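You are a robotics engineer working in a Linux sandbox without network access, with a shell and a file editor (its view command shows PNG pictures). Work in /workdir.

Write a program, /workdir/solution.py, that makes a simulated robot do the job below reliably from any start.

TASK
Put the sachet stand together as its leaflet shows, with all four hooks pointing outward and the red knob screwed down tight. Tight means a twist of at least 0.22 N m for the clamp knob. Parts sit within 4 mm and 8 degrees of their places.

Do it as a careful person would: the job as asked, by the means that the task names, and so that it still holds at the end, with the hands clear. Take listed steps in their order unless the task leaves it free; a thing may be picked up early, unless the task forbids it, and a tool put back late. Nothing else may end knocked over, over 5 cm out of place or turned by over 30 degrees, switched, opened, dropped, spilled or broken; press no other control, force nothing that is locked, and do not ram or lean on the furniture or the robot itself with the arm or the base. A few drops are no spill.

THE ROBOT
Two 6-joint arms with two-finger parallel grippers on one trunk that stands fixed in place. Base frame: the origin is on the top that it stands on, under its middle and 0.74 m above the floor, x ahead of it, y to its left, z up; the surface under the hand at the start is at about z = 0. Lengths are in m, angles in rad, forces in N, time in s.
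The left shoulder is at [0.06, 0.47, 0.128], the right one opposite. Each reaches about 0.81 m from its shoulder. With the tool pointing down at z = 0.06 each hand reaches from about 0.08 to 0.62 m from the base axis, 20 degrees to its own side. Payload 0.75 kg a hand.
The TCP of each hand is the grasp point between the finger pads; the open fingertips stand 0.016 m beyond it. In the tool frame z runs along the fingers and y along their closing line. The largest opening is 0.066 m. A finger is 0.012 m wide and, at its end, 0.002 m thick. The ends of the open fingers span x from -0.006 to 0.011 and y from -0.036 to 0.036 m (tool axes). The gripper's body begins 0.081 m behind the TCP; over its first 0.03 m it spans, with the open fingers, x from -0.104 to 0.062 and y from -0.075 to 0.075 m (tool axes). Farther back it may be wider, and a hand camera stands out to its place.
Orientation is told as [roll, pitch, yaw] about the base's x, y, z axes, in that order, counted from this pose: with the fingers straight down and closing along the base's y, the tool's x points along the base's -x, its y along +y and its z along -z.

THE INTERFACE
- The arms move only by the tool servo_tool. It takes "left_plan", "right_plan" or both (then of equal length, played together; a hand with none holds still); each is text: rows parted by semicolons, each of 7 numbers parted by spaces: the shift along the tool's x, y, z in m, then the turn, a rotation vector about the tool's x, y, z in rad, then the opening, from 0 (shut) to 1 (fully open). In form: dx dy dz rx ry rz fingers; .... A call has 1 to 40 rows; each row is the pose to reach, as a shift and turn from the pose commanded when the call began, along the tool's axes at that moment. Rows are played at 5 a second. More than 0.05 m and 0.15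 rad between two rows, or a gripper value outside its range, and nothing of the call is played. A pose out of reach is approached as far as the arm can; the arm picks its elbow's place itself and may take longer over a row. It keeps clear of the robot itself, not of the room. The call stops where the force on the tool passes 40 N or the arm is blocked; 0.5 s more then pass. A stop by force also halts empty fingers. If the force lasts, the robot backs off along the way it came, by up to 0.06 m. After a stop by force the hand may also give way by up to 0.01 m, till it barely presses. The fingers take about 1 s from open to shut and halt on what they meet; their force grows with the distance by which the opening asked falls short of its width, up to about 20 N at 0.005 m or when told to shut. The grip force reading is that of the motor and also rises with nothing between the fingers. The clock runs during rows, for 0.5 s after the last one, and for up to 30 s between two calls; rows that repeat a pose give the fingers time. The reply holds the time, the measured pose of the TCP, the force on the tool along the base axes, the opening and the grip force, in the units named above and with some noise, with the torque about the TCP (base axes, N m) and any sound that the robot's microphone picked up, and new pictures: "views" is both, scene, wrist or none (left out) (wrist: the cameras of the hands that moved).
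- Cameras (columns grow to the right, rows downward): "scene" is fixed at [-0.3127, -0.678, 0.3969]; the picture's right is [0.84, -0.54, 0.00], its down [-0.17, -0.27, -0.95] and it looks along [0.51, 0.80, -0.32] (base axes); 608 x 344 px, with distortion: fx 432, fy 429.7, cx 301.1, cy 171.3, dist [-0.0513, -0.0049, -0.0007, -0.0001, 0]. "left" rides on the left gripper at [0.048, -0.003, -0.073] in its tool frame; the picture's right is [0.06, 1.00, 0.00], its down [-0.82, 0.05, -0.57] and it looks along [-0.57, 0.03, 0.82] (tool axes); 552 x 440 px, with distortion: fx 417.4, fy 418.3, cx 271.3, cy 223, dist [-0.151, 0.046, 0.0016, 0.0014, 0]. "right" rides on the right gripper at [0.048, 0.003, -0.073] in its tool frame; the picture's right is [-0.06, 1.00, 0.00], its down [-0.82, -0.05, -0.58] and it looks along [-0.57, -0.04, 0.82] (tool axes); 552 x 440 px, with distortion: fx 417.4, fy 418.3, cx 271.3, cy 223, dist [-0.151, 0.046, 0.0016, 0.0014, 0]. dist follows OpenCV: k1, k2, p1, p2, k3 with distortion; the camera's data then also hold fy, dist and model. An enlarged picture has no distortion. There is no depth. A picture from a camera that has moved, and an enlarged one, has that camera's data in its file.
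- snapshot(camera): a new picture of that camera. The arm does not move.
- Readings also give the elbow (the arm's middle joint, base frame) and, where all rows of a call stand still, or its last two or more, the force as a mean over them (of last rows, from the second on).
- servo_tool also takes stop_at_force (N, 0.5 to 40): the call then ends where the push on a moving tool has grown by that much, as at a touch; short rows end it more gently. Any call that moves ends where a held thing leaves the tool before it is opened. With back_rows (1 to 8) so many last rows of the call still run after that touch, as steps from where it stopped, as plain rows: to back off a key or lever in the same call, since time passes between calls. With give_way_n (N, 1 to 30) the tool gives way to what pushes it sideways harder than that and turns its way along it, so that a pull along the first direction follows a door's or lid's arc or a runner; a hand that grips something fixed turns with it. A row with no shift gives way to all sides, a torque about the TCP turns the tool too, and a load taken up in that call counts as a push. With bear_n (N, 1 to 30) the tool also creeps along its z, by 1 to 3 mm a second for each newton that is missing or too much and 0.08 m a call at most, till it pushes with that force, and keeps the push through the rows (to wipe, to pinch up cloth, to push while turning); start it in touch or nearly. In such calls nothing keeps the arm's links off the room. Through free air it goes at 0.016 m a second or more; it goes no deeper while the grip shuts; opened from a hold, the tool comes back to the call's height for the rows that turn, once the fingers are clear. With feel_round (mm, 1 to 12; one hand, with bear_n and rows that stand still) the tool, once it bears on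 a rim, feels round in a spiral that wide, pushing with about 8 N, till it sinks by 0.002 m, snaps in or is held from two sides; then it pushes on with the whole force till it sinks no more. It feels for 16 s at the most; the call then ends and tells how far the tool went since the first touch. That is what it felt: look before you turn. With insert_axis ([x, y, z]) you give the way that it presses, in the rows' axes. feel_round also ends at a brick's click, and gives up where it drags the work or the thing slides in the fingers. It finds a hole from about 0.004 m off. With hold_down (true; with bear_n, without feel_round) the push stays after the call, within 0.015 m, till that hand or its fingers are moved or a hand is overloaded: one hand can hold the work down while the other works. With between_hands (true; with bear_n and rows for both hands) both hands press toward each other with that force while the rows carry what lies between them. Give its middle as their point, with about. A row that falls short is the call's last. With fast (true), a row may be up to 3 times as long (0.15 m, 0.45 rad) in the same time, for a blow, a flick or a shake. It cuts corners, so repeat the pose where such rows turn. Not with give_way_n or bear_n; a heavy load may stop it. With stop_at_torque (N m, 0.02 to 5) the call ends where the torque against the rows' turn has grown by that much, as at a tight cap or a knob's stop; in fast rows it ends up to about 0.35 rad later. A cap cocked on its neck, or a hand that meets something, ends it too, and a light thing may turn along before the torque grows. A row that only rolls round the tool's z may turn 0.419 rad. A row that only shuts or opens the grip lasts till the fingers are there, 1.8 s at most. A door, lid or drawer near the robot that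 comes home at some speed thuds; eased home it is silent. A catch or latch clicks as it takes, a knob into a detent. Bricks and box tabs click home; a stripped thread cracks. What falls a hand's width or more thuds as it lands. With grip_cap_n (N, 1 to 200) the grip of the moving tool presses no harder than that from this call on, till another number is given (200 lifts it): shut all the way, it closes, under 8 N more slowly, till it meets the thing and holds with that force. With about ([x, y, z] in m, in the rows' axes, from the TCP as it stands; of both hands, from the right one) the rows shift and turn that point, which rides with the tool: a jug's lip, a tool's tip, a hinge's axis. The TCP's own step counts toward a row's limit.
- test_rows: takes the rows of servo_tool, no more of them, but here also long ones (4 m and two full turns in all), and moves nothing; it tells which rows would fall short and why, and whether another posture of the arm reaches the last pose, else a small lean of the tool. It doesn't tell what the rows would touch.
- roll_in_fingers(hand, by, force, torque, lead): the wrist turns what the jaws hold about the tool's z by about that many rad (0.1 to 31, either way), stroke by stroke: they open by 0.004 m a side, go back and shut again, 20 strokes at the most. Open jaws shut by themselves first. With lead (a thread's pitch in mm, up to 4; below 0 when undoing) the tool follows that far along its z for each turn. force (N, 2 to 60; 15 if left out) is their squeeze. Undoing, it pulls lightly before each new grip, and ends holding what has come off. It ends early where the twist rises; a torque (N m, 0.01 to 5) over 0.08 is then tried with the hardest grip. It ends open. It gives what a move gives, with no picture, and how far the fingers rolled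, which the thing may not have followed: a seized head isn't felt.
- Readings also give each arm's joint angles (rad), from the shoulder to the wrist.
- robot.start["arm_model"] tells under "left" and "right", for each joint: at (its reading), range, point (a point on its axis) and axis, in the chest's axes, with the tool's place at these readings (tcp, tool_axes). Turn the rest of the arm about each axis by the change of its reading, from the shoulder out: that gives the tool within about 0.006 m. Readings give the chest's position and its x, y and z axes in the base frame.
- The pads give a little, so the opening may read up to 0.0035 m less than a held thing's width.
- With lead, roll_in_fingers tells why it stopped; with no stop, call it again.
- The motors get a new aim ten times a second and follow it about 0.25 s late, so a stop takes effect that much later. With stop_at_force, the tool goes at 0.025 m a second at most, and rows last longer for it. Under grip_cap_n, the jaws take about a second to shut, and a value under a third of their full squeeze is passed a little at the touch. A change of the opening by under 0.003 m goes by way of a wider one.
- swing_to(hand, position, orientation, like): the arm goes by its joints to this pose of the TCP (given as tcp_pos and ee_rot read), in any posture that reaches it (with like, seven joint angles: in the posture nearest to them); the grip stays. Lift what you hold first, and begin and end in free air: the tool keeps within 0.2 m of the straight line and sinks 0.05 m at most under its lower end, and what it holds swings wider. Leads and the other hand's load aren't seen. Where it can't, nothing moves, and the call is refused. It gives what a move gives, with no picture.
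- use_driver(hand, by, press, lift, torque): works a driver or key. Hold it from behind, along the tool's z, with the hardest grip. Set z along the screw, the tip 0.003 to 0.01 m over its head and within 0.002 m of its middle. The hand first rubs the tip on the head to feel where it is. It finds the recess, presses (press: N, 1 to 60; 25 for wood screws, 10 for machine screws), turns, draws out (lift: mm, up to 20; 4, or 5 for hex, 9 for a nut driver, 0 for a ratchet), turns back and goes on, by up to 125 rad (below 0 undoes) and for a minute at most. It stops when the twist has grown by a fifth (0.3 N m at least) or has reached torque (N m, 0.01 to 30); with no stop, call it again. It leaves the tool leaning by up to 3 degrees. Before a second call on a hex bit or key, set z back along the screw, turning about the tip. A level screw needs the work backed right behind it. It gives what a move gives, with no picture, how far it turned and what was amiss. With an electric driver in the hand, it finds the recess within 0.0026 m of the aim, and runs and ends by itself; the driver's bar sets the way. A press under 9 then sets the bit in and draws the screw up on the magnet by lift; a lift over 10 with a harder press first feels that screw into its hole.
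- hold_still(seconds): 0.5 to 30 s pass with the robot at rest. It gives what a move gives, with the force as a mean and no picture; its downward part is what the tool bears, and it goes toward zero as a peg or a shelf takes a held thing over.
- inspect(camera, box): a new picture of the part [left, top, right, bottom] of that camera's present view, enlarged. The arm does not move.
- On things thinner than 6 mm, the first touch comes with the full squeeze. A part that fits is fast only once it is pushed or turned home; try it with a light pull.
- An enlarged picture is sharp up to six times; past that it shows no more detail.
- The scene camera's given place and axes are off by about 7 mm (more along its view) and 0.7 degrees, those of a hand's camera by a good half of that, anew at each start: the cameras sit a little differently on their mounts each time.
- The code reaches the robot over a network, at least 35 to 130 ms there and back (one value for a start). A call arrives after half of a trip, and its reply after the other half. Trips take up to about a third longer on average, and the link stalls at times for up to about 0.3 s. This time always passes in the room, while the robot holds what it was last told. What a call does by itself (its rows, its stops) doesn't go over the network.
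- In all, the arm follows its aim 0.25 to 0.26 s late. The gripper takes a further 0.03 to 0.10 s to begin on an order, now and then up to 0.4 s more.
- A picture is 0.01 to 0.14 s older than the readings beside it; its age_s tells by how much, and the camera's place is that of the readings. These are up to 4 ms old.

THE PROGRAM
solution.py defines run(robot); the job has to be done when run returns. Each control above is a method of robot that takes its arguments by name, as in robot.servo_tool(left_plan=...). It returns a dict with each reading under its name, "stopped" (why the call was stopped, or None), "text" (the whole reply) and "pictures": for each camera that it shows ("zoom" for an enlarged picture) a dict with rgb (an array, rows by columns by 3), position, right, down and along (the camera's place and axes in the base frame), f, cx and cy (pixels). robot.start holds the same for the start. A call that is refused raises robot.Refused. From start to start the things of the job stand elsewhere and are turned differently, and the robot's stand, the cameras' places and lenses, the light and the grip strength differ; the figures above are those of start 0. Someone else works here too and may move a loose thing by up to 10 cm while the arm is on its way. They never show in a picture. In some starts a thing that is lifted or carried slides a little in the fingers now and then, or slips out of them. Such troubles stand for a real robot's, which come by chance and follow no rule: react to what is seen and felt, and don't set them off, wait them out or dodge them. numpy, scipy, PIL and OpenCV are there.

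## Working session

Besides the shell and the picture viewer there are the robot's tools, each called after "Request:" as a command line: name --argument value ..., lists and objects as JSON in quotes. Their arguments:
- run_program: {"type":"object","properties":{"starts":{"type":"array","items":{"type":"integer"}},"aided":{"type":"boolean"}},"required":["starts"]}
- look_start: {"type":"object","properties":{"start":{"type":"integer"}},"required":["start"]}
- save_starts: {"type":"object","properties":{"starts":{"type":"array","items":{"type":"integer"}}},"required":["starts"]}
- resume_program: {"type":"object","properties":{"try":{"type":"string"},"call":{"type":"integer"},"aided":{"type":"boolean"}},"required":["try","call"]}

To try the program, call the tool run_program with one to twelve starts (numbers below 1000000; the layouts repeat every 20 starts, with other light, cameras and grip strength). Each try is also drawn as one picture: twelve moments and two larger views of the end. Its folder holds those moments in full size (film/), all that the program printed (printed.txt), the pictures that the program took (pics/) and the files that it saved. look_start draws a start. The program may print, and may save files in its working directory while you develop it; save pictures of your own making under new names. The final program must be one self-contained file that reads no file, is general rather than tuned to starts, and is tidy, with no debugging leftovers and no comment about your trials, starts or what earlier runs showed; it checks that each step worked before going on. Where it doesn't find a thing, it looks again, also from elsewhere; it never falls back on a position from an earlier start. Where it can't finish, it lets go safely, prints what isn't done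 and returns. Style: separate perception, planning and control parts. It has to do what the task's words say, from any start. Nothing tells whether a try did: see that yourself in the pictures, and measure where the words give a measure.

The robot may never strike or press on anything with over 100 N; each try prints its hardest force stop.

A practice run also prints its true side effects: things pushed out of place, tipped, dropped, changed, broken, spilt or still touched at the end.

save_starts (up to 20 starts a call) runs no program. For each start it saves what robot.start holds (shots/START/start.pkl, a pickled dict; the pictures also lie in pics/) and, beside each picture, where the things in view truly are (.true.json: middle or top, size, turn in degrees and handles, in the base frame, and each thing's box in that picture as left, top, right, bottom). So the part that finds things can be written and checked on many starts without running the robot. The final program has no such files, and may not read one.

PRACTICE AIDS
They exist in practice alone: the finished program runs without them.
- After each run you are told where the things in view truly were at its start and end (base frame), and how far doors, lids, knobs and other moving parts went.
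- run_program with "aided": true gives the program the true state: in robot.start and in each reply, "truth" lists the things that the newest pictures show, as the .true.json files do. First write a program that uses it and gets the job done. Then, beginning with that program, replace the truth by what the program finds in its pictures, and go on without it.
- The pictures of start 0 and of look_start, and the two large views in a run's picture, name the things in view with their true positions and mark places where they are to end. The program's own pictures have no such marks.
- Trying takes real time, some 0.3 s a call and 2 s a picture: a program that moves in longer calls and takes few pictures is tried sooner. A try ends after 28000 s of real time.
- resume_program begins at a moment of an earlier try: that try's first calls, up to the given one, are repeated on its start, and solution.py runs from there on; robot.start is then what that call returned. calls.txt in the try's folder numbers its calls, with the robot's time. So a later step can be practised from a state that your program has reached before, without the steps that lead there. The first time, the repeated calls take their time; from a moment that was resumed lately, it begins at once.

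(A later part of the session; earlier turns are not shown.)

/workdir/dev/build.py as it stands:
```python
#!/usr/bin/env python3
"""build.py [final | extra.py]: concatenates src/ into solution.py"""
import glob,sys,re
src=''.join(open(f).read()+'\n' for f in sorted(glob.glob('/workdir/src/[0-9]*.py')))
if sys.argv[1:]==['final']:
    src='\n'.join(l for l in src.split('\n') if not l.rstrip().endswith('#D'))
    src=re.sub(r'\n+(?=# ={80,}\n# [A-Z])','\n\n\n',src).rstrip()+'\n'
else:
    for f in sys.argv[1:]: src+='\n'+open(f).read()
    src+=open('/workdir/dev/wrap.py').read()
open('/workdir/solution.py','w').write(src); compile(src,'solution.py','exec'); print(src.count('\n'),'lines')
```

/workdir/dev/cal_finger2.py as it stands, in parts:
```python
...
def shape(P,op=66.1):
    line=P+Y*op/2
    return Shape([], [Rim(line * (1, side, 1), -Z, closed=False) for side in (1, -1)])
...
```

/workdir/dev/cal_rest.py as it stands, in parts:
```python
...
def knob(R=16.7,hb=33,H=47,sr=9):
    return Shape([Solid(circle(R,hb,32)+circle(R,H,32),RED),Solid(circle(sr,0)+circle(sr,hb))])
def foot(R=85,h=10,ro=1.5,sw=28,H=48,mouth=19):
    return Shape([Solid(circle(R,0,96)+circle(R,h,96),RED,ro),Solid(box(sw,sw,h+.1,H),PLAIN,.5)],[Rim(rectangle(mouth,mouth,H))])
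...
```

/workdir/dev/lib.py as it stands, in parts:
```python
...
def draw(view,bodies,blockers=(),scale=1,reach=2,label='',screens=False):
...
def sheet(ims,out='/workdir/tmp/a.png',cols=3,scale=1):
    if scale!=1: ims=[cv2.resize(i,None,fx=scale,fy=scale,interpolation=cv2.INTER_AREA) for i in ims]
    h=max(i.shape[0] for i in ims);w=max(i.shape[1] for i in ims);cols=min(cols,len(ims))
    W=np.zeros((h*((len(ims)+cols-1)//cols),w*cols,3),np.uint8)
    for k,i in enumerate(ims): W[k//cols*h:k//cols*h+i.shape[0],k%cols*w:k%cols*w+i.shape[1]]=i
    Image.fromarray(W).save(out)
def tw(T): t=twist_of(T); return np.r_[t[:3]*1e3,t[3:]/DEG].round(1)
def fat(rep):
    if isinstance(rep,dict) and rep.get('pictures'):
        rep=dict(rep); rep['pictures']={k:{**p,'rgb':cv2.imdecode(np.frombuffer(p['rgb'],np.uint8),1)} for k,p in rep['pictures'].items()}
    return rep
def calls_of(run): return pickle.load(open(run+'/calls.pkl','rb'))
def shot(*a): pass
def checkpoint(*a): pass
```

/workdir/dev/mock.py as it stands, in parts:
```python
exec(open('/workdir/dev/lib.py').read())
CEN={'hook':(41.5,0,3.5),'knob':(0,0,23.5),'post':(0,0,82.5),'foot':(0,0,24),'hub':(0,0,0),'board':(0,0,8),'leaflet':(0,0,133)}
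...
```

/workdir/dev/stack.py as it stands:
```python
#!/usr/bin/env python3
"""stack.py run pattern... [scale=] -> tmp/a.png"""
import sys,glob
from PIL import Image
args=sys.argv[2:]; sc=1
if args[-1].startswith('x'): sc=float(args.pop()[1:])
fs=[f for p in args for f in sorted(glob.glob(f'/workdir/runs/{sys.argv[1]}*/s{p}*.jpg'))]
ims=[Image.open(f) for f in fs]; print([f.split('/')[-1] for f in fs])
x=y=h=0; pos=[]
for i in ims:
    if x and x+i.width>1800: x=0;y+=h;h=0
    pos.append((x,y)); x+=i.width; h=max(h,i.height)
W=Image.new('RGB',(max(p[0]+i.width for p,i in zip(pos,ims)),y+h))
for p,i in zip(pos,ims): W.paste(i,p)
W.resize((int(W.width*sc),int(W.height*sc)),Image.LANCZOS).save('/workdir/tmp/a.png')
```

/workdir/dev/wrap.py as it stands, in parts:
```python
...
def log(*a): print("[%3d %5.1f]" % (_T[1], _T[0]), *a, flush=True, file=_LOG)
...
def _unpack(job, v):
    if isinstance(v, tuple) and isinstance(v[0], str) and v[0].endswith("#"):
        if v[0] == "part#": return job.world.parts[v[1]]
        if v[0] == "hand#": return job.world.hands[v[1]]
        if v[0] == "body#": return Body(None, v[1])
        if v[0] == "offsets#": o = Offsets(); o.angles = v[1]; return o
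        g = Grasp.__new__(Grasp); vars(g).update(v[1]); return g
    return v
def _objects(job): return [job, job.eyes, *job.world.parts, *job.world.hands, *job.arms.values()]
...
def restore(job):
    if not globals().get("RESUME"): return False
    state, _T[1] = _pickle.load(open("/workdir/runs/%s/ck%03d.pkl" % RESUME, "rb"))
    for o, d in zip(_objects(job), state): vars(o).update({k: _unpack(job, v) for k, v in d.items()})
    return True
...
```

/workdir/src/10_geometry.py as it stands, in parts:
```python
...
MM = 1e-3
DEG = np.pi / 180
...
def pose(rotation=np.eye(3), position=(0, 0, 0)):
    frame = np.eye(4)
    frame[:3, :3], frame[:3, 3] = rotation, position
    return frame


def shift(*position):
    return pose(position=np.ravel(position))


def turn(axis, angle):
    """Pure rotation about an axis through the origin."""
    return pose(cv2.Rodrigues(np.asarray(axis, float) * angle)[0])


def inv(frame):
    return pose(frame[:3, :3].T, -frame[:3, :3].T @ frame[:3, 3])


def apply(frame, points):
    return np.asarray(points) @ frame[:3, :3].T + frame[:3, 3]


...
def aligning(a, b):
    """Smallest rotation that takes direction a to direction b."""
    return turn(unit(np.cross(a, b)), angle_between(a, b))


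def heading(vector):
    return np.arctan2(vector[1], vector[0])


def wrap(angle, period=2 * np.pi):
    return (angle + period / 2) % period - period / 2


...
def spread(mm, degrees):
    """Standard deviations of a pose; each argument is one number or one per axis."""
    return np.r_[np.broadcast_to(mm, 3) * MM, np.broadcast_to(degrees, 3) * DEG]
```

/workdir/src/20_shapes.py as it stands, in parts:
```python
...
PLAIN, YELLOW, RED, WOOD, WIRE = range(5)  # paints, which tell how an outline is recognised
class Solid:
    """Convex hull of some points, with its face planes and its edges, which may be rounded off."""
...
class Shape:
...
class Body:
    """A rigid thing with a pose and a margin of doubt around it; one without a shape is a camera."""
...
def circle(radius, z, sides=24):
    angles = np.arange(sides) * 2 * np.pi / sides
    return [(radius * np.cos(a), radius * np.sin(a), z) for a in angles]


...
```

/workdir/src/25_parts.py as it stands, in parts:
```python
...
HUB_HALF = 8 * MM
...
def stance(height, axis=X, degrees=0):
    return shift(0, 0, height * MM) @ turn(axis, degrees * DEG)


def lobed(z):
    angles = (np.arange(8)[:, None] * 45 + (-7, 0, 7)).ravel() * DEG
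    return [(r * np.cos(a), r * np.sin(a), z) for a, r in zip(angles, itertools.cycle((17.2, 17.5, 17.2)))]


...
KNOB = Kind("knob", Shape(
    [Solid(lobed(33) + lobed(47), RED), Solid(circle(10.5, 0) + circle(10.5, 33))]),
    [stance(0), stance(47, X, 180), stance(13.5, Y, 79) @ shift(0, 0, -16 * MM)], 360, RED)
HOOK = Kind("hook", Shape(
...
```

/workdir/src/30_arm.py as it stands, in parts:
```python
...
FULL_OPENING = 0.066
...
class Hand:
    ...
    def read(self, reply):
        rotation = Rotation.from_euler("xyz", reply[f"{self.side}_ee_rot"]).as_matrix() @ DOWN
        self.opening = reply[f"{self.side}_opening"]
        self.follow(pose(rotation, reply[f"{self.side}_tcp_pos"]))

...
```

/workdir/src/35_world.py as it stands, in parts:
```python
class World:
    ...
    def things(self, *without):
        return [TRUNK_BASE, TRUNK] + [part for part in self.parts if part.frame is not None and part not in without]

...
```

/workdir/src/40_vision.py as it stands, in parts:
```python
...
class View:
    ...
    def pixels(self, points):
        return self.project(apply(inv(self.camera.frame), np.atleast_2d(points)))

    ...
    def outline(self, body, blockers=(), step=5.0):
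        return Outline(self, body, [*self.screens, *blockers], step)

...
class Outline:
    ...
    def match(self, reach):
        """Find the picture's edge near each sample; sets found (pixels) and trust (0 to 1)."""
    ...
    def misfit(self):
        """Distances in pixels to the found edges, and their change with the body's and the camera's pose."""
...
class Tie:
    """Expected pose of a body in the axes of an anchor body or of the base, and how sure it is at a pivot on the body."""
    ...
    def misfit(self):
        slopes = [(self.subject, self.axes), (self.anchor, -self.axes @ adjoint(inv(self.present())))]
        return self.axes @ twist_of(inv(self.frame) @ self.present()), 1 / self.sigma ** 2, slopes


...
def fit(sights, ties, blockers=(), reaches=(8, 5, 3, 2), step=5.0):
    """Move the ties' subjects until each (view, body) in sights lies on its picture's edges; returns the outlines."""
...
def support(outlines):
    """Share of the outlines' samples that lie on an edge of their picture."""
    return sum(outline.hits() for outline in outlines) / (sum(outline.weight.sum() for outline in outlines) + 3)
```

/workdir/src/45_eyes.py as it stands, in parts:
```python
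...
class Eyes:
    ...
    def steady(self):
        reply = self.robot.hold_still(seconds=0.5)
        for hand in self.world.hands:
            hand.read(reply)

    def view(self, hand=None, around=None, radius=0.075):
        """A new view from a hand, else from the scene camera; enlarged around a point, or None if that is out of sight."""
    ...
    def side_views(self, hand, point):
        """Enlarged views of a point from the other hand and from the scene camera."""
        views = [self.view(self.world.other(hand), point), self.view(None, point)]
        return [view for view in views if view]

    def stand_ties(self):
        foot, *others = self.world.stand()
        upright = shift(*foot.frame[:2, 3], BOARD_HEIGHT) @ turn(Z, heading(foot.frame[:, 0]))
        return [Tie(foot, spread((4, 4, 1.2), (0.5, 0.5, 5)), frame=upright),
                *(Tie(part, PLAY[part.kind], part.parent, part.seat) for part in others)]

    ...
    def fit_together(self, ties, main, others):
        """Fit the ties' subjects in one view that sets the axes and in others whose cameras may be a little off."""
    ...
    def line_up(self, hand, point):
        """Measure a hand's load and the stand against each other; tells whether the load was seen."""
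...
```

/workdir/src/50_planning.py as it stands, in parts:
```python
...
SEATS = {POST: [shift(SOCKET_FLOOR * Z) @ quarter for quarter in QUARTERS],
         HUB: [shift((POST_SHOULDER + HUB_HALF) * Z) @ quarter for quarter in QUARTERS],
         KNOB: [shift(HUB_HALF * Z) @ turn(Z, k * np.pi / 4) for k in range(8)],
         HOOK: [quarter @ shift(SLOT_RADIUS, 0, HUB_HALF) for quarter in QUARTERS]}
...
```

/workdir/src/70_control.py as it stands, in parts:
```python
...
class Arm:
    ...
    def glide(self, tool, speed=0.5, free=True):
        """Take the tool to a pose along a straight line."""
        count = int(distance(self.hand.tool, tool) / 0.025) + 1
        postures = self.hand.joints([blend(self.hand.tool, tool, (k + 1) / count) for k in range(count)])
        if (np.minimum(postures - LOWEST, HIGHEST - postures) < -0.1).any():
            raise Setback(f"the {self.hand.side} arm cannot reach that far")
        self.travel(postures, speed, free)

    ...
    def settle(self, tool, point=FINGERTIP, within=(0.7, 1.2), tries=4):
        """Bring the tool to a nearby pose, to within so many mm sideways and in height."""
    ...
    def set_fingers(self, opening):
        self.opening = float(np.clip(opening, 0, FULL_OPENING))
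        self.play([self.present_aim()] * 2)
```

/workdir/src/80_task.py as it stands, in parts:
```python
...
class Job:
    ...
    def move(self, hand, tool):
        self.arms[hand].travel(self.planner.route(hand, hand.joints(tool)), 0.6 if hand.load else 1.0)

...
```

View /workdir/tmp/a.png

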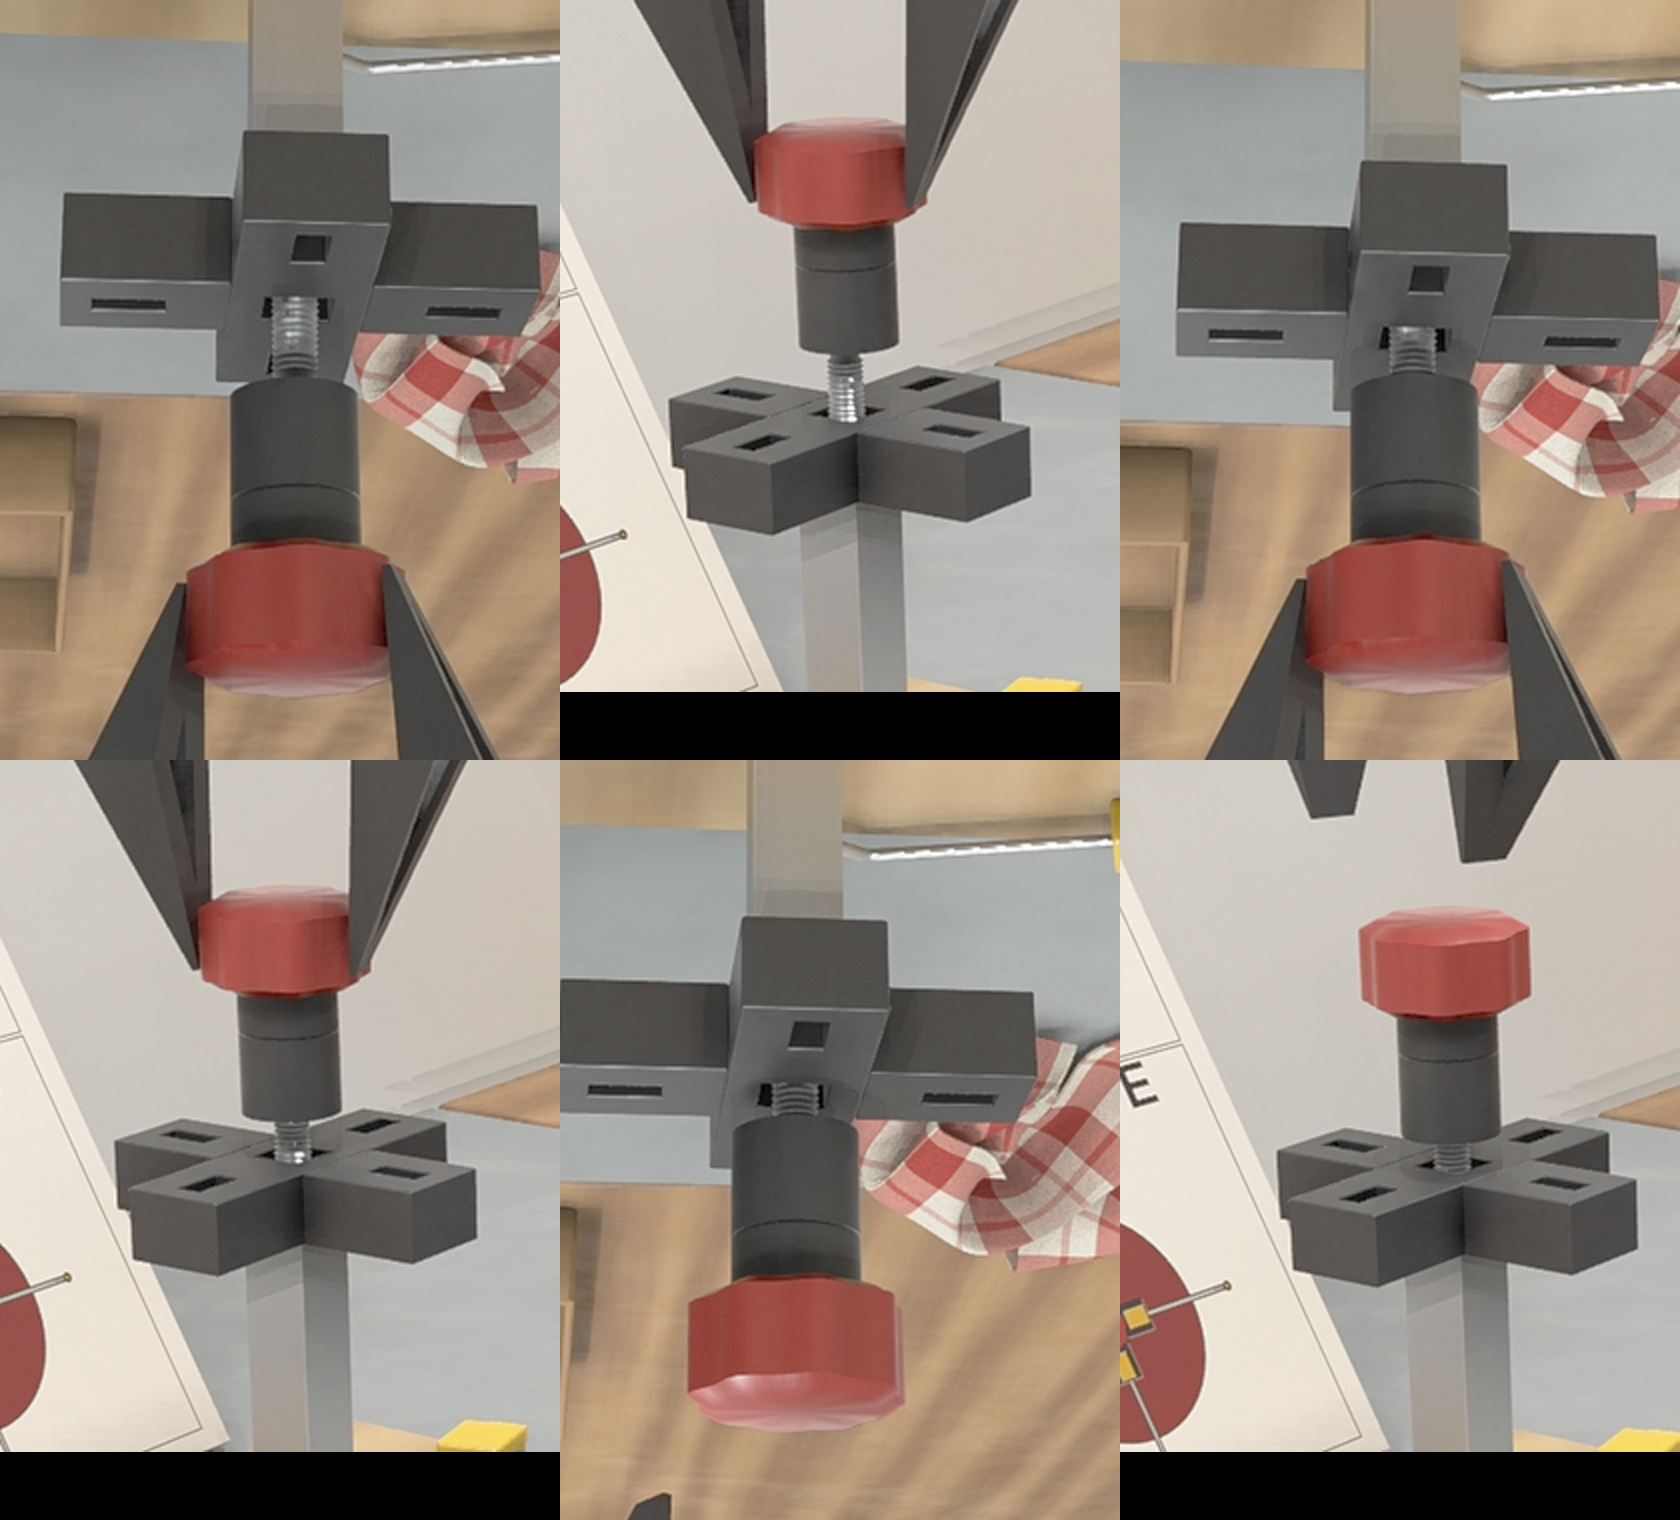

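```bash
cd /workdir && cat > dev/replay.py <<'E'
# offline replay of recorded calls from a checkpoint:  job=replay('012_start4',167); then call perception code
exec(open('/workdir/dev/lib.py').read())
_w=open('/workdir/dev/wrap.py').read()
exec(_w[_w.index('_SKIP ='):_w.index('def checkpoint')])
class Replay:
    class Refused(Exception): pass
    def __init__(s,run):
        s.C=calls_of(glob.glob('/workdir/runs/'+run+'*')[0]); s.start=fat(s.C[0][2]); s.k=0
        s.first=sum(1 for l in open(glob.glob('/workdir/runs/'+run+'*')[0]+'/calls.txt') if l[:1].isdigit() or l.strip()[:1].isdigit())-(len(s.C)-1)
    def goto(s,call): s.k=call-s.first
    def __getattr__(s,name):
        def call(**kw):
            s.k+=1
            while s.C[s.k][0]!=name or ('camera' in kw and s.C[s.k][1]['camera']!=kw['camera']): s.k+=1
            return fat(s.C[s.k][2])
        return call
def replay(run,ck,call=None):
    R=Replay(run); job=Job(R)
    state,n=pickle.load(open(glob.glob('/workdir/runs/'+run+'*')[0]+'/ck%03d.pkl'%ck,'rb'))
    for o,d in zip(_objects(job),state): vars(o).update({k:_unpack(job,v) for k,v in d.items()})
    R.goto(ck if call is None else call); job.R=R
    return job
E
cat > dev/cal_knob.py <<'E'
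exec(open('/workdir/dev/replay.py').read())
job=replay('012_start4',172,168); w=job.world; hand=w.hands[1]; E=job.eyes
E.steady(); main=E.view(hand); others=E.side_views(hand,w.knob.centre)
ties=E.stand_ties(); print(E.fit_together(ties,main,others).values())
def build(r=17.3,ri=16.2,z0=30,z1=44,zt=47,rt=9,rs=10.7,zs=28.5):
    a=(np.arange(8)[:,None]*45+(-9,0,9)).ravel()*DEG; rr=np.tile((r-.35,r,r-.35),8)
    lob=lambda z:[(q*np.cos(t),q*np.sin(t),z) for t,q in zip(a,rr)]
    return Shape([Solid(lob(z0)+lob(z1)+circle(rt,zt,12)+circle(11,zs,12),RED),Solid(circle(rs,0)+circle(rs,29))])
P=dict(r=17.3,z0=30,z1=44,zt=47,rs=10.7); views=[main,*others]
best=None
for yaw in range(0,45,9):
    K=Body(build(**P),w.hub.frame@shift(0,0,.0165)@turn(Z,yaw*DEG))
    o=fit([(v,K) for v in views],[Tie(K,spread(2,(2,2,10)))],w.things(w.knob),(8,6,4,3,2),3); print(yaw,support(o),tw(inv(w.hub.frame)@K.frame))
    if best is None or support(o)>best[0]: best=support(o),K
K=best[1]
for reach in (8,6,5,4,3,2,2):
    S=K.shape=build(**P); free=list(P); SS=[build(**{**P,k:P[k]+.01}) for k in free]; J=[];r=[];W=[]
    for v in views:
        o=v.outline(K,w.things(w.knob),2.5).match(reach); e,Jb,_=o.misfit()
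        jp=np.array([(Jb[:,:3]*(((s.points-S.points)[S.tail[o.edge]]*(1-o.share)+(s.points-S.points)[S.head[o.edge]]*o.share)/.01)).sum(1) for s in SS]).T
        J.append(np.c_[jp,Jb]); r.append(e); W.append(o.trust*o.weight)
    J=np.vstack(J);r=np.concatenate(r);W=np.concatenate(W); x=np.zeros(J.shape[1])
    for it in range(6):
        e=r+J@x; ww=W/(1+(e/(.35*reach))**2)**2; H=J.T@(J*ww[:,None])+np.diag(np.r_[np.full(len(free),.3),1/spread(3,5)**2]); x=-np.linalg.solve(H,J.T@(ww*r))
    for k,f in enumerate(free): P[f]+=x[k]
    K.move(x[len(free):])
print({k:round(v,2) for k,v in P.items()},tw(inv(w.hub.frame)@K.frame)); K.shape=build(**P)
ims=[]
for v in views:
    im=draw(v,[K,w.hub,w.post],w.things(w.knob)+[K],3); c=((v.pixels(K.centre)[0])*3).astype(int); ims.append(im[max(0,c[1]-400):c[1]+400,max(0,c[0]-280):c[0]+280])
sheet(ims)
E
python3 dev/cal_knob.py
```

```text
   side view 0.83 [ 0.5 -0.5  1.2  0.2  0.  -0.2]
   side view 0.92 [-0.5  0.2  0.   0.  -0.1 -0.1]
dict_values([np.float64(0.8552631578947368), np.float64(0.7616027783589674), np.float64(0.8415007679012402)])
0 0.4006281803216637 [-0.3  0.1 16.4  0.7  0.1  1.1]
9 0.4252649356397267 [-0.3 -0.  16.2  0.5 -0.1  4.8]
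18 0.41088984586741 [-0.3 -0.1 16.2  0.2  0.3 24.2]
27 0.4341180050515717 [-0.3  0.1 16.3  0.5 -0.  28.9]
36 0.46769587780909205 [-0.4 -0.  16.7  1.5  0.6 38.6]
{'r': np.float64(18.15), 'z0': np.float64(29.35), 'z1': np.float64(45.16), 'zt': np.float64(48.47), 'rs': np.float64(10.78)} [-0.3 -0.1 15.1 -0.   0.1 37.5]
```

View /workdir/tmp/a.png

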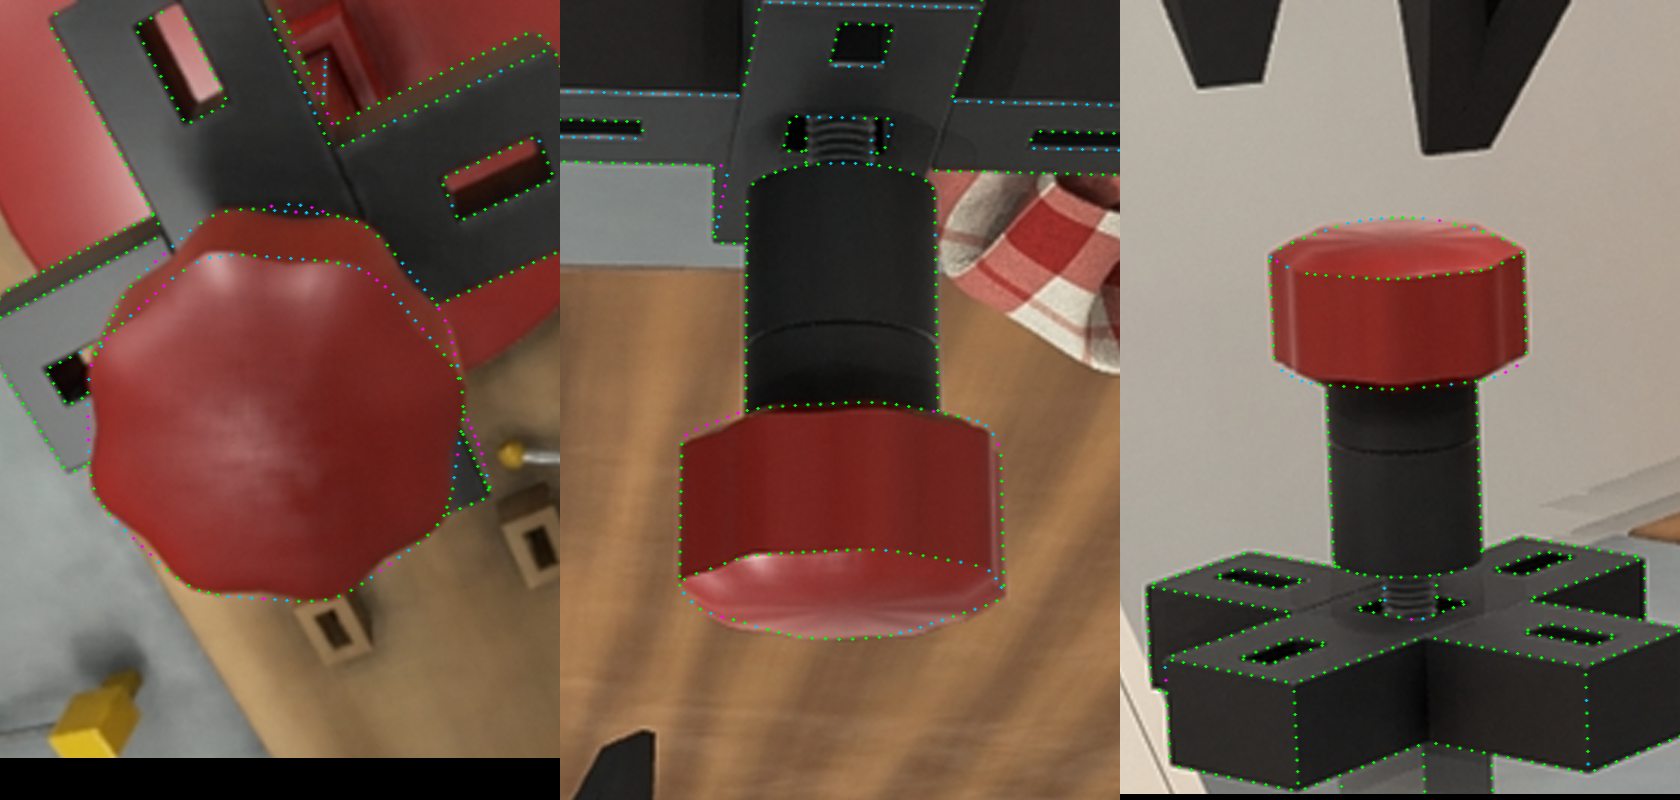

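```bash
cd /workdir && cat > tmp/k2.py <<'E'
exec(open('/workdir/dev/replay.py').read())
job=replay('012_start4',172,168); w=job.world; hand=w.hands[1]; E=job.eyes
E.steady(); v=E.view(hand); E.fit_together(E.stand_ties(),v,[])
F=w.hub.frame@shift(-.0003,-.0001,.0151+.045)
g=np.arange(-25,25,.07)*MM; xx,yy=np.meshgrid(g,-g); pts=apply(F,np.c_[xx.ravel(),yy.ravel(),0*xx.ravel()])
px=v.pixels(pts).reshape(*xx.shape,2).astype(np.float32)
im=cv2.remap(v.rgb,px,None,cv2.INTER_CUBIC); im=(255*(im/255.)**.6).astype(np.uint8)
for r in (16,18): cv2.circle(im,(len(g)//2,)*2,int(r/.07),(0,255,0),1)
sheet([im])
E
python3 tmp/k2.py
```

```text
(no output)
```

View /workdir/tmp/a.png

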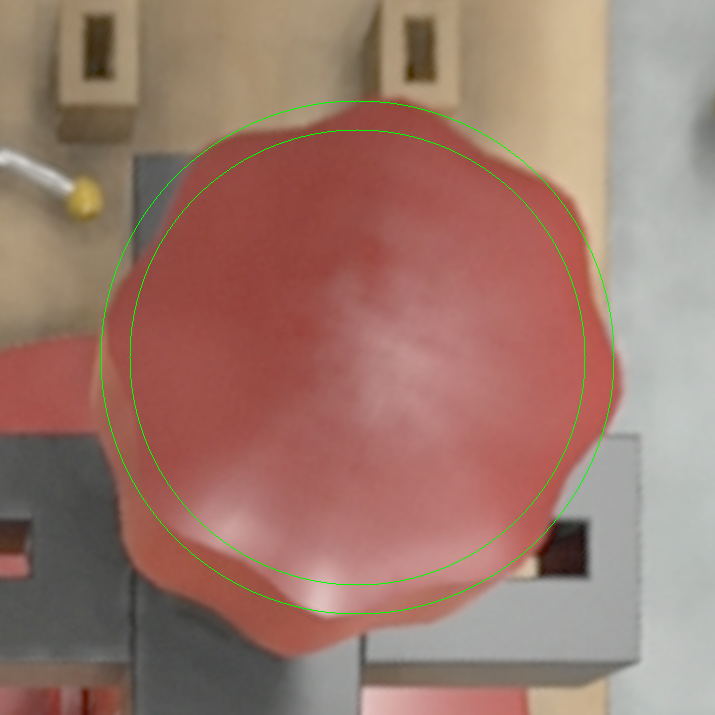

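```bash
cd /workdir && python3 - <<'E'
import re
p='src/25_parts.py'; s=open(p).read()
s=s.replace("itertools.cycle((17.2, 17.5, 17.2))","itertools.cycle((17.6, 18.1, 17.6))")
s=s.replace("[Solid(lobed(33) + lobed(47), RED), Solid(circle(10.5, 0) + circle(10.5, 33))]),\n    [stance(0), stance(47, X, 180), stance(13.5, Y, 79) @ shift(0, 0, -16 * MM)]",
"[Solid(lobed(29.2) + lobed(45) + circle(9, 48, 12), RED), Solid(circle(10.8, 0) + circle(10.8, 29.2))]),\n    [stance(0), stance(47.5, X, 180), stance(14, Y, 78) @ shift(0, 0, -16 * MM)]")
open(p,'w').write(s)
E
cat > tmp/exp.py <<'E'
RESUME=("012_start4",162)
def run(robot):
    job=Job(robot); w=job.world; restore(job); P=job.planner
    part,parent=w.knob,w.hub; hand=w.hands[1]; arm=job.arms[hand]
    miss=lambda: tw(inv(parent.frame@SEATS[KNOB][0])@part.frame)
    sense=hand.signs[5]
    def roll(to,**opt):
        a=arm.aim.copy(); b=a.copy(); b[5]=to; n=int(abs(b[5]-a[5])/.4)+1
        rows=[(0,0,0,0,0,sense*(b[5]-a[5])*(k+1)/n,arm.opening/FULL_OPENING) for k in range(n)]
        # rotation vectors beyond pi
        plan="; ".join(" ".join(f"{x:.6f}" for x in r) for r in rows)
        r=arm.call('servo_tool',right_plan=plan,views='none',**opt)
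        log('roll',to,r['stopped'],'q6',hand.q[5].round(3),'tq',r['right_wrist_torque'],'F',r['right_force'],'z',r['right_tcp_pos'],'op',r['right_opening'],[l for l in r['text'].split('\n') if 'ound' in l or 'heard' in l])
        arm.aim=hand.q.copy() if r['stopped'] else b
        return r
    def look():
        part.frame=parent.frame@shift(0,0,(inv(parent.frame)@part.frame)[2,3]-.001)@turn(Z,heading((inv(parent.frame)@part.frame)[:,0]))
        ties=job.eyes.stand_ties()+[Tie(part,spread((1,1,3),(2,2,40)))]
        job.eyes.steady(); sh=job.eyes.fit_together(ties,job.eyes.view(hand),job.eyes.side_views(hand,part.centre)); log('after',miss(),tw(w.foot.frame),tw(inv(hand.tool)@part.frame),np.round(list(sh.values()),2))
    hand.load=None
    for k in range(11):
        arm.set_fingers(.046)
        roll(-2.7*sense)
        look()
        tool=hand.tool.copy(); tool[:3,3]=apply(part.frame,(0,0,.049))
        arm.settle(tool,0*Z,(.8,1.2),3)
        checkpoint(job,'open')
        arm.set_fingers(0)
        r=roll(2.7*sense,stop_at_torque=.3)
        if r['stopped']: log(r['text']); break
    checkpoint(job,'end')
    arm.set_fingers(.046); look()
E
python3 dev/build.py tmp/exp.py
```

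```text
1653 lines
```

Request:
resume_program --try "012_start4" --call 162 --aided true

```text
start 4: the program ran to its end; ended at 493 s after 121 calls; force stops 0; side effects: none; picture: runs/013_start4/film.png
truly, at the start (base frame, m): stand foot middle [0.264, -0.035, 0.033], turned -90.0 degrees; square post middle [0.394, 0.095, 0.092], turned -90.0 degrees; cross hub middle [0.182, 0.174, 0.017], turned -75.0 degrees; display hook middle [0.325, -0.151, 0.016], turned -163.0 degrees; display hook middle [0.084, -0.174, 0.007], turned 178.0 degrees; display hook middle [0.345, -0.279, 0.016], turned -167.0 degrees; display hook middle [0.375, -0.069, 0.016], turned -96.0 degrees; clamp knob middle [0.431, -0.134, 0.033], turned 74.0 degrees; stand kit board middle [0.309, -0.035, 0.017], turned -90.0 degrees; stand leaflet middle [0.575, -0.048, 0.133], turned -91.0 degrees; red dishcloth middle [0.398, -0.514, 0.019]; yellow duster middle [0.365, 0.435, 0.014]
truly, at the end (base frame, m): stand foot middle [0.264, -0.035, 0.033], turned -90.0 degrees; square post middle [0.264, -0.035, 0.108], turned -180.0 degrees; cross hub middle [0.265, -0.035, 0.168], turned 90.0 degrees; display hook middle [0.325, -0.151, 0.016], turned -163.0 degrees; display hook middle [0.084, -0.174, 0.007], turned 178.0 degrees; display hook middle [0.345, -0.279, 0.016], turned -167.0 degrees; display hook middle [0.375, -0.069, 0.016], turned -96.0 degrees; clamp knob middle [0.263, -0.373, 0.016], turned 158.0 degrees; stand kit board middle [0.309, -0.035, 0.017], turned -90.0 degrees; yellow duster middle [0.365, 0.435, 0.014]; stand leaflet middle [0.575, -0.048, 0.133], turned -91.0 degrees
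```

```bash
cd /workdir && cut -c1-260 runs/013_start4/log.txt | grep -v "side view" | head -90
```

```text
[164 318.1] roll -2.7 None q6 -2.689 tq [0.01, -0.03, 0.0] F [2.9, 7.6, 0.6] z [0.266, -0.0429, 0.2367] op 0.0463 []
[168 319.2] after [ -0.4   1.3   7.4  -0.1   0.1 -43.6] [266.1 -35.    8.7   0.1  -0.1  -0.4] [   1.3   -1.7   52.2  117.8 -135.7    0.2] [0.92 0.84 0.93 0.09]
[170 323.0]    settled right [ 0.6 -0.3 -0.5 -4.5  5.5 -1.4]
[170 323.0] CHECKPOINT open
[172 328.0] roll 2.7 None q6 2.686 tq [0.0, -0.02, -0.02] F [-2.0, -3.5, 0.1] z [0.2641, -0.0403, 0.2299] op 0.0001 []
[174 333.1] roll -2.7 None q6 -2.689 tq [0.06, -0.09, 0.02] F [-3.3, -7.4, -4.3] z [0.264, -0.0412, 0.23] op 0.0463 []
[178 334.1] after [ -0.2  -0.    6.9   0.2   0.  -40.5] [265.9 -35.    8.5   0.1  -0.1  -0.3] [   2.1    0.2   46.1  114.3 -138.5    0. ] [0.94 0.86 0.93 0.11]
[181 339.0]    settled right [ 0.6 -0.1  0.1 -4.2  1.8  2.3]
[181 339.0] CHECKPOINT open
[183 344.1] roll 2.7 None q6 2.686 tq [0.06, 0.01, 0.05] F [-2.2, -1.9, -0.8] z [0.2639, -0.0376, 0.2314] op 0.0002 []
[185 349.2] roll -2.7 None q6 -2.692 tq [0.19, -0.05, 0.01] F [-5.9, -12.7, -7.5] z [0.2638, -0.0377, 0.2303] op 0.0463 []
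[189 350.2] after [ -0.    0.    5.8   0.3  -0.3 -37.8] [266.2 -34.9   8.7   0.1  -0.1  -0.4] [  -0.1    3.4   47.1  111.2 -141.2    0.2] [0.97 0.88 0.94 0.08]
[192 355.3]    settled right [-0.4  0.2 -2.1 -3.9  1.8 -0.8]
[192 355.3] CHECKPOINT open
[194 360.3] roll 2.7 None q6 2.685 tq [0.1, -0.04, -0.02] F [3.4, 7.6, 1.5] z [0.2642, -0.0408, 0.2354] op 0.0 []
[196 365.8] roll -2.7 None q6 -2.686 tq [0.16, -0.05, 0.0] F [1.5, 4.1, -1.3] z [0.2638, -0.0414, 0.2351] op 0.0464 []
[200 366.8] after [  0.   -0.    5.    0.2   0.5 -42.4] [266.5 -34.7   8.6   0.2  -0.1  -0.6] [   2.1    0.5   53.   116.3 -136.2    0.5] [0.94 0.84 0.93 0.1 ]
[203 372.1]    settled right [-0.1  0.2 -0.  -0.7 -1.9 -5.2]
[203 372.1] CHECKPOINT open
[205 377.1] roll 2.7 None q6 2.685 tq [-0.01, -0.05, 0.0] F [0.5, 3.3, -0.5] z [0.2628, -0.0381, 0.2379] op 0.0 []
[207 382.1] roll -2.7 None q6 -2.691 tq [-0.22, 0.09, 0.01] F [3.7, 8.3, 2.7] z [0.2637, -0.0384, 0.2388] op 0.0456 []
[211 383.2] after [ -0.1   0.1   3.3   0.1   0.  -44.3] [266.2 -34.6   8.7   0.1  -0.1  -0.2] [  -0.2    3.7   58.2  119.2 -134.7    2. ] [0.97 0.84 0.93 0.1 ]
[214 388.8]    settled right [-0.4  0.3 -2.3  5.4 -6.  -0.5]
[214 388.8] CHECKPOINT open
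[216 393.8] roll 2.7 None q6 2.688 tq [0.1, -0.03, 0.0] F [2.7, 5.9, 1.3] z [0.2666, -0.0415, 0.2313] op 0.0 []
[218 399.2] roll -2.7 None q6 -2.69 tq [0.19, -0.07, 0.0] F [0.0, -0.3, -2.9] z [0.2671, -0.0424, 0.2331] op 0.0457 []
[222 400.3] after [ -0.   -0.2   1.5  -0.2   0.  -47.2] [266.4 -34.8   8.8   0.1  -0.1  -0.4] [  -0.3   -2.4   54.5  121.8 -132.2    1.1] [0.92 0.87 0.93 0.11]
[225 405.5]    settled right [-0.9 -0.3 -1.4 -4.9  2.7  2.5]
[225 405.5] CHECKPOINT open
[227 410.5] roll 2.7 None q6 2.69 tq [-0.18, 0.15, 0.01] F [4.9, 9.2, 2.6] z [0.2678, -0.0397, 0.2321] op 0.0 []
[229 416.4] roll -2.7 None q6 -2.689 tq [0.07, 0.04, -0.01] F [1.0, 2.3, -2.2] z [0.2678, -0.0403, 0.2319] op 0.046 []
[233 417.4] after [ -0.1   0.4   1.4   0.2  -0.5 -47.6] [266.  -34.4   8.7   0.1  -0.   -0.3] [  -3.2   -0.8   53.7 -122.   131.2   -2.6] [0.96 0.85 0.93 0.11]
[234 420.4]    settled right [-0.1  0.4  0.1 10.2 -3.2 -0.2]
[234 420.4] CHECKPOINT open
[236 425.6] roll 2.7 None q6 2.694 tq [-0.15, 0.02, -0.03] F [2.0, 3.2, 3.6] z [0.2655, -0.0401, 0.2225] op 0.0 []
[238 431.0] roll -2.7 None q6 -2.69 tq [0.18, -0.05, 0.03] F [-2.9, -6.3, -2.7] z [0.2654, -0.0401, 0.2215] op 0.0457 []
[242 432.1] after [ -0.3  -0.5   1.7   0.5  -0.1 -46.6] [266.  -34.6   8.7   0.2  -0.1  -0.3] [   0.2   -0.    42.6 -121.5  132.6   -1.2] [0.97 0.85 0.94 0.12]
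[245 436.9]    settled right [-0.2  0.3  1.4 -3.2  3.8  1.4]
[245 436.9] CHECKPOINT open
[247 441.9] roll 2.7 None q6 2.685 tq [0.21, -0.08, -0.01] F [-0.8, -5.5, -2.7] z [0.2661, -0.0373, 0.2259] op 0.0 []
[249 447.4] roll -2.7 None q6 -2.695 tq [-0.08, 0.01, -0.01] F [-1.1, -0.7, 0.2] z [0.2663, -0.0374, 0.2261] op 0.0464 []
[253 448.5] after [ -0.2  -0.2   1.7   0.3   0.6 -44.9] [266.4 -34.5   8.7   0.2  -0.1  -0.2] [  -2.2    1.6   47.   119.6 -133.9    1.4] [0.97 0.84 0.94 0.12]
[256 453.1]    settled right [-0.1 -0.9  1.6 -0.1 -2.8 -5. ]
[256 453.1] CHECKPOINT open
[258 458.1] roll 2.7 None q6 2.685 tq [0.03, -0.07, 0.01] F [-5.0, -10.1, -4.3] z [0.2645, -0.0381, 0.2224] op 0.0 []
[260 464.4] roll -2.7 None q6 -2.69 tq [-0.19, 0.07, 0.03] F [3.0, 7.0, 4.5] z [0.2648, -0.0372, 0.2222] op 0.046 []
[264 465.4] after [ -0.3  -0.3   1.6  -0.1   0.3 -42. ] [266.2 -34.6   8.6   0.2  -0.1   0. ] [  -0.5    2.5   42.5  116.  -136.6   -0.6] [0.97 0.84 0.94 0.12]
[267 470.1]    settled right [ 0.8 -0.5 -2.3 -3.5 -0.5 -1.2]
[267 470.1] CHECKPOINT open
[269 475.4] roll 2.7 None q6 2.698 tq [-0.12, -0.01, 0.03] F [0.9, 3.7, 2.6] z [0.2663, -0.0377, 0.2253] op 0.0 []
[271 480.5] roll -2.7 None q6 -2.692 tq [0.09, -0.01, 0.0] F [-4.2, -7.8, -3.0] z [0.2666, -0.0383, 0.2256] op 0.0456 []
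[275 481.6] after [ -0.5  -0.7   1.8   0.7  -0.  -46.5] [266.1 -35.    8.7   0.2  -0.1   0.1] [  -0.7    0.4   47.5  121.5 -132.7    0.1] [0.97 0.85 0.94 0.13]
[276 484.3]    settled right [-0.3 -0.6  0.4 -1.5 -1.3  0.2]
[276 484.3] CHECKPOINT open
[278 489.3] roll 2.7 None q6 2.691 tq [-0.18, 0.13, -0.01] F [6.3, 13.9, 5.5] z [0.266, -0.0383, 0.2327] op 0.0001 []
[278 489.3] CHECKPOINT end
[283 492.9] after [  0.1   0.5   1.2  -0.9   0.  -49.4] [265.9 -35.2   8.3   0.    0.1   0.2] [ -1.9   0.4  54.8 167.5 -63.   -0.8] [0.91 0.87 0.92 0.09]
[283 492.9] cpu 20 s, pictures 39
```

```bash
cd /workdir && ls runs/013_start4/film | head -20; python3 - <<'E'
exec(open('/workdir/dev/lib.py').read())
for run,sl in (('runs/012_start4',slice(34,38)),('runs/013_start4',slice(1,5))):
  C=calls_of(run)
  for n,kw,r in C[sl]:
    if 'right_joint angles' in r: print(n,r['time_s'],r['right_tcp_pos'],r['right_joint angles'],r['right_opening'],r['right_force'],r['text'].split('chest axes')[1][70:300])
E
python3 dev/stack.py 013 168 x0.7
```

```text
00_250s.png
01_263s.png
02_284s.png
03_318s.png
04_337s.png
05_355s.png
06_377s.png
07_399s.png
08_420s.png
09_468s.png
10_493s.png
11_493s.png
servo_tool 311.2 [0.2659, -0.0415, 0.2357] [1.107, 0.459, 0.0, 0.894, 0.038, 1.808, 2.307] 0.0333 [7.4, 16.3, 6.6] 
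hold_still 312.3 [0.2659, -0.0417, 0.2358] [1.107, 0.459, 0.0, 0.895, 0.038, 1.808, 2.307] 0.0333 [7.0, 14.5, 5.2] 
servo_tool 314.9 [0.2651, -0.043, 0.2397] [1.108, 0.447, 0.0, 0.901, 0.038, 1.805, 2.306] 0.0463 [-4.2, -7.9, -5.8] 
servo_tool 318.1 [0.266, -0.0429, 0.2367] [1.105, 0.445, 0.0, 0.915, 0.038, 1.792, -2.69] 0.0463 [2.9, 7.6, 0.6] 
hold_still 319.2 [0.2659, -0.0441, 0.2369] [1.105, 0.445, 0.0, 0.913, 0.037, 1.798, -2.7] 0.0463 [-1.0, -1.9, -4.7] 
['s168_01_together.jpg']
```

View /workdir/tmp/a.png

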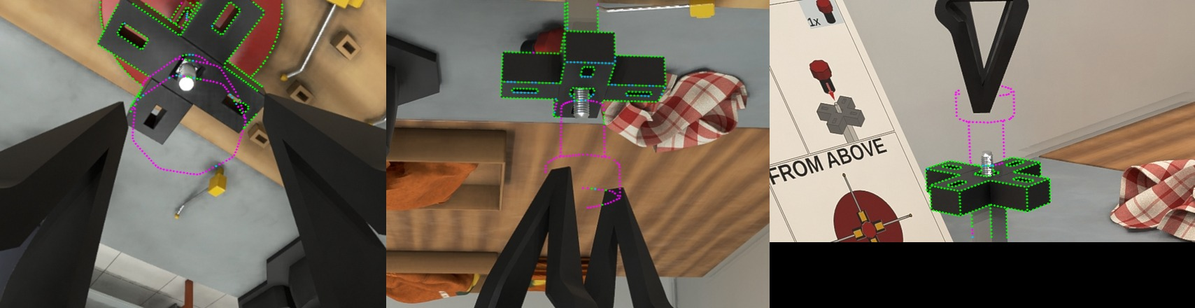

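```bash
cd /workdir && cat > tmp/exp.py <<'E'
RESUME=("012_start4",157)
def run(robot):
    job=Job(robot); w=job.world; restore(job); P=job.planner
    part,parent=w.knob,w.hub; hand=w.hands[1]; arm=job.arms[hand]
    miss=lambda: tw(inv(parent.frame@SEATS[KNOB][0])@part.frame)
    sense=hand.signs[5]
    def roll(to,**opt):
        a=arm.aim.copy(); b=a.copy(); b[5]=to; n=int(abs(b[5]-a[5])/.4)+1
        rows=[(0,0,0,0,0,sense*(b[5]-a[5])*(k+1)/n,arm.opening/FULL_OPENING) for k in range(n)]
        plan="; ".join(" ".join(f"{x:.6f}" for x in r) for r in rows)
        p0=hand.tool[:3,3]
        r=arm.call('servo_tool',right_plan=plan,views='none',**opt)
        log('roll',to,r['stopped'],'q6',hand.q[5].round(3),'tq',r['right_wrist_torque'],'F',r['right_force'],'drift',((hand.tool[:3,3]-p0)*1e3).round(1),'op',r['right_opening'],r['text'].split('chest axes')[1][58:300].strip())
        arm.aim=hand.q.copy() if r['stopped'] else b
        return r
    def look():
        part.frame=parent.frame@shift(0,0,(inv(parent.frame)@part.frame)[2,3])@turn(Z,heading((inv(parent.frame)@part.frame)[:,0]))
        ties=job.eyes.stand_ties()+[Tie(part,spread((1,1,3),(2,2,40)))]
        job.eyes.steady(); sh=job.eyes.fit_together(ties,job.eyes.view(hand),job.eyes.side_views(hand,part.centre)); log('after',miss(),tw(w.foot.frame),tw(inv(hand.tool)@part.frame),np.round(list(sh.values()),2))
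        return sh[part]
    def target(h):
        axis=parent.frame[:3,2]; R=aligning(part.frame[:3,2],axis)[:3,:3]@part.frame[:3,:3]
        return pose(R,apply(parent.frame,(0,0,HUB_HALF+h)))@inv(hand.grip)
    arm.glide(target(.024)); roll(-2.7*sense)
    for k in range(3):
        job.eyes.line_up(hand,part.frame[:3,3]); log('miss',miss(),tw(hand.grip))
        if k<2: arm.settle(target(.017),apply(hand.grip,0*Z),(.5,1.2),5)
    checkpoint(job,'hover')
    arm.glide(target(.002),.08,free=False); log('down',miss())
    job.eyes.line_up(hand,part.frame[:3,3]); log('miss',miss(),tw(hand.grip))
    for k in range(11):
        r=roll(2.7*sense,stop_at_torque=.3)
        job.eyes.line_up(hand,part.frame[:3,3]); log('miss',miss(),tw(hand.grip),tw(w.foot.frame))
        checkpoint(job,'turned')
        if r['stopped']: break
        hand.load=None
        arm.set_fingers(.06)
        roll(-2.7*sense)
        if look()<.4: break
        tool=aligning(hand.tool[:3,2],-parent.frame[:3,2])@hand.tool; tool[:3,3]=apply(part.frame,(0,0,.047))
        arm.settle(tool,0*Z,(.8,1.2),3)
        arm.set_fingers(0); hand.load=part; hand.grip=inv(hand.tool)@part.frame
        arm.glide(shift(-.006*Z)@hand.tool,.2,free=False)
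E
python3 dev/build.py tmp/exp.py
```

```text
1664 lines
```

Request:
resume_program --try "012_start4" --call 157 --aided true

```text
start 4: the program ran to its end; ended at 491 s after 130 calls; force stops 0; side effects: hs knob is still touched; picture: runs/014_start4/film.png
truly, at the start (base frame, m): stand foot middle [0.264, -0.035, 0.033], turned -90.0 degrees; square post middle [0.394, 0.095, 0.092], turned -90.0 degrees; cross hub middle [0.182, 0.174, 0.017], turned -75.0 degrees; display hook middle [0.325, -0.151, 0.016], turned -163.0 degrees; display hook middle [0.084, -0.174, 0.007], turned 178.0 degrees; display hook middle [0.345, -0.279, 0.016], turned -167.0 degrees; display hook middle [0.375, -0.069, 0.016], turned -96.0 degrees; clamp knob middle [0.431, -0.134, 0.033], turned 74.0 degrees; stand kit board middle [0.309, -0.035, 0.017], turned -90.0 degrees; stand leaflet middle [0.575, -0.048, 0.133], turned -91.0 degrees; red dishcloth middle [0.398, -0.514, 0.019]; yellow duster middle [0.365, 0.435, 0.014]
truly, at the end (base frame, m): stand foot middle [0.264, -0.035, 0.033], turned -90.0 degrees; square post middle [0.264, -0.035, 0.108], turned -177.0 degrees; cross hub middle [0.264, -0.035, 0.168], turned 90.0 degrees; display hook middle [0.325, -0.151, 0.016], turned -163.0 degrees; display hook middle [0.084, -0.174, 0.007], turned 178.0 degrees; display hook middle [0.345, -0.279, 0.016], turned -167.0 degrees; display hook middle [0.375, -0.069, 0.016], turned -96.0 degrees; clamp knob middle [0.264, -0.035, 0.199], turned -135.0 degrees; stand kit board middle [0.309, -0.035, 0.017], turned -90.0 degrees; yellow duster middle [0.365, 0.435, 0.014]; stand leaflet middle [0.575, -0.048, 0.133], turned -91.0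 degrees
```

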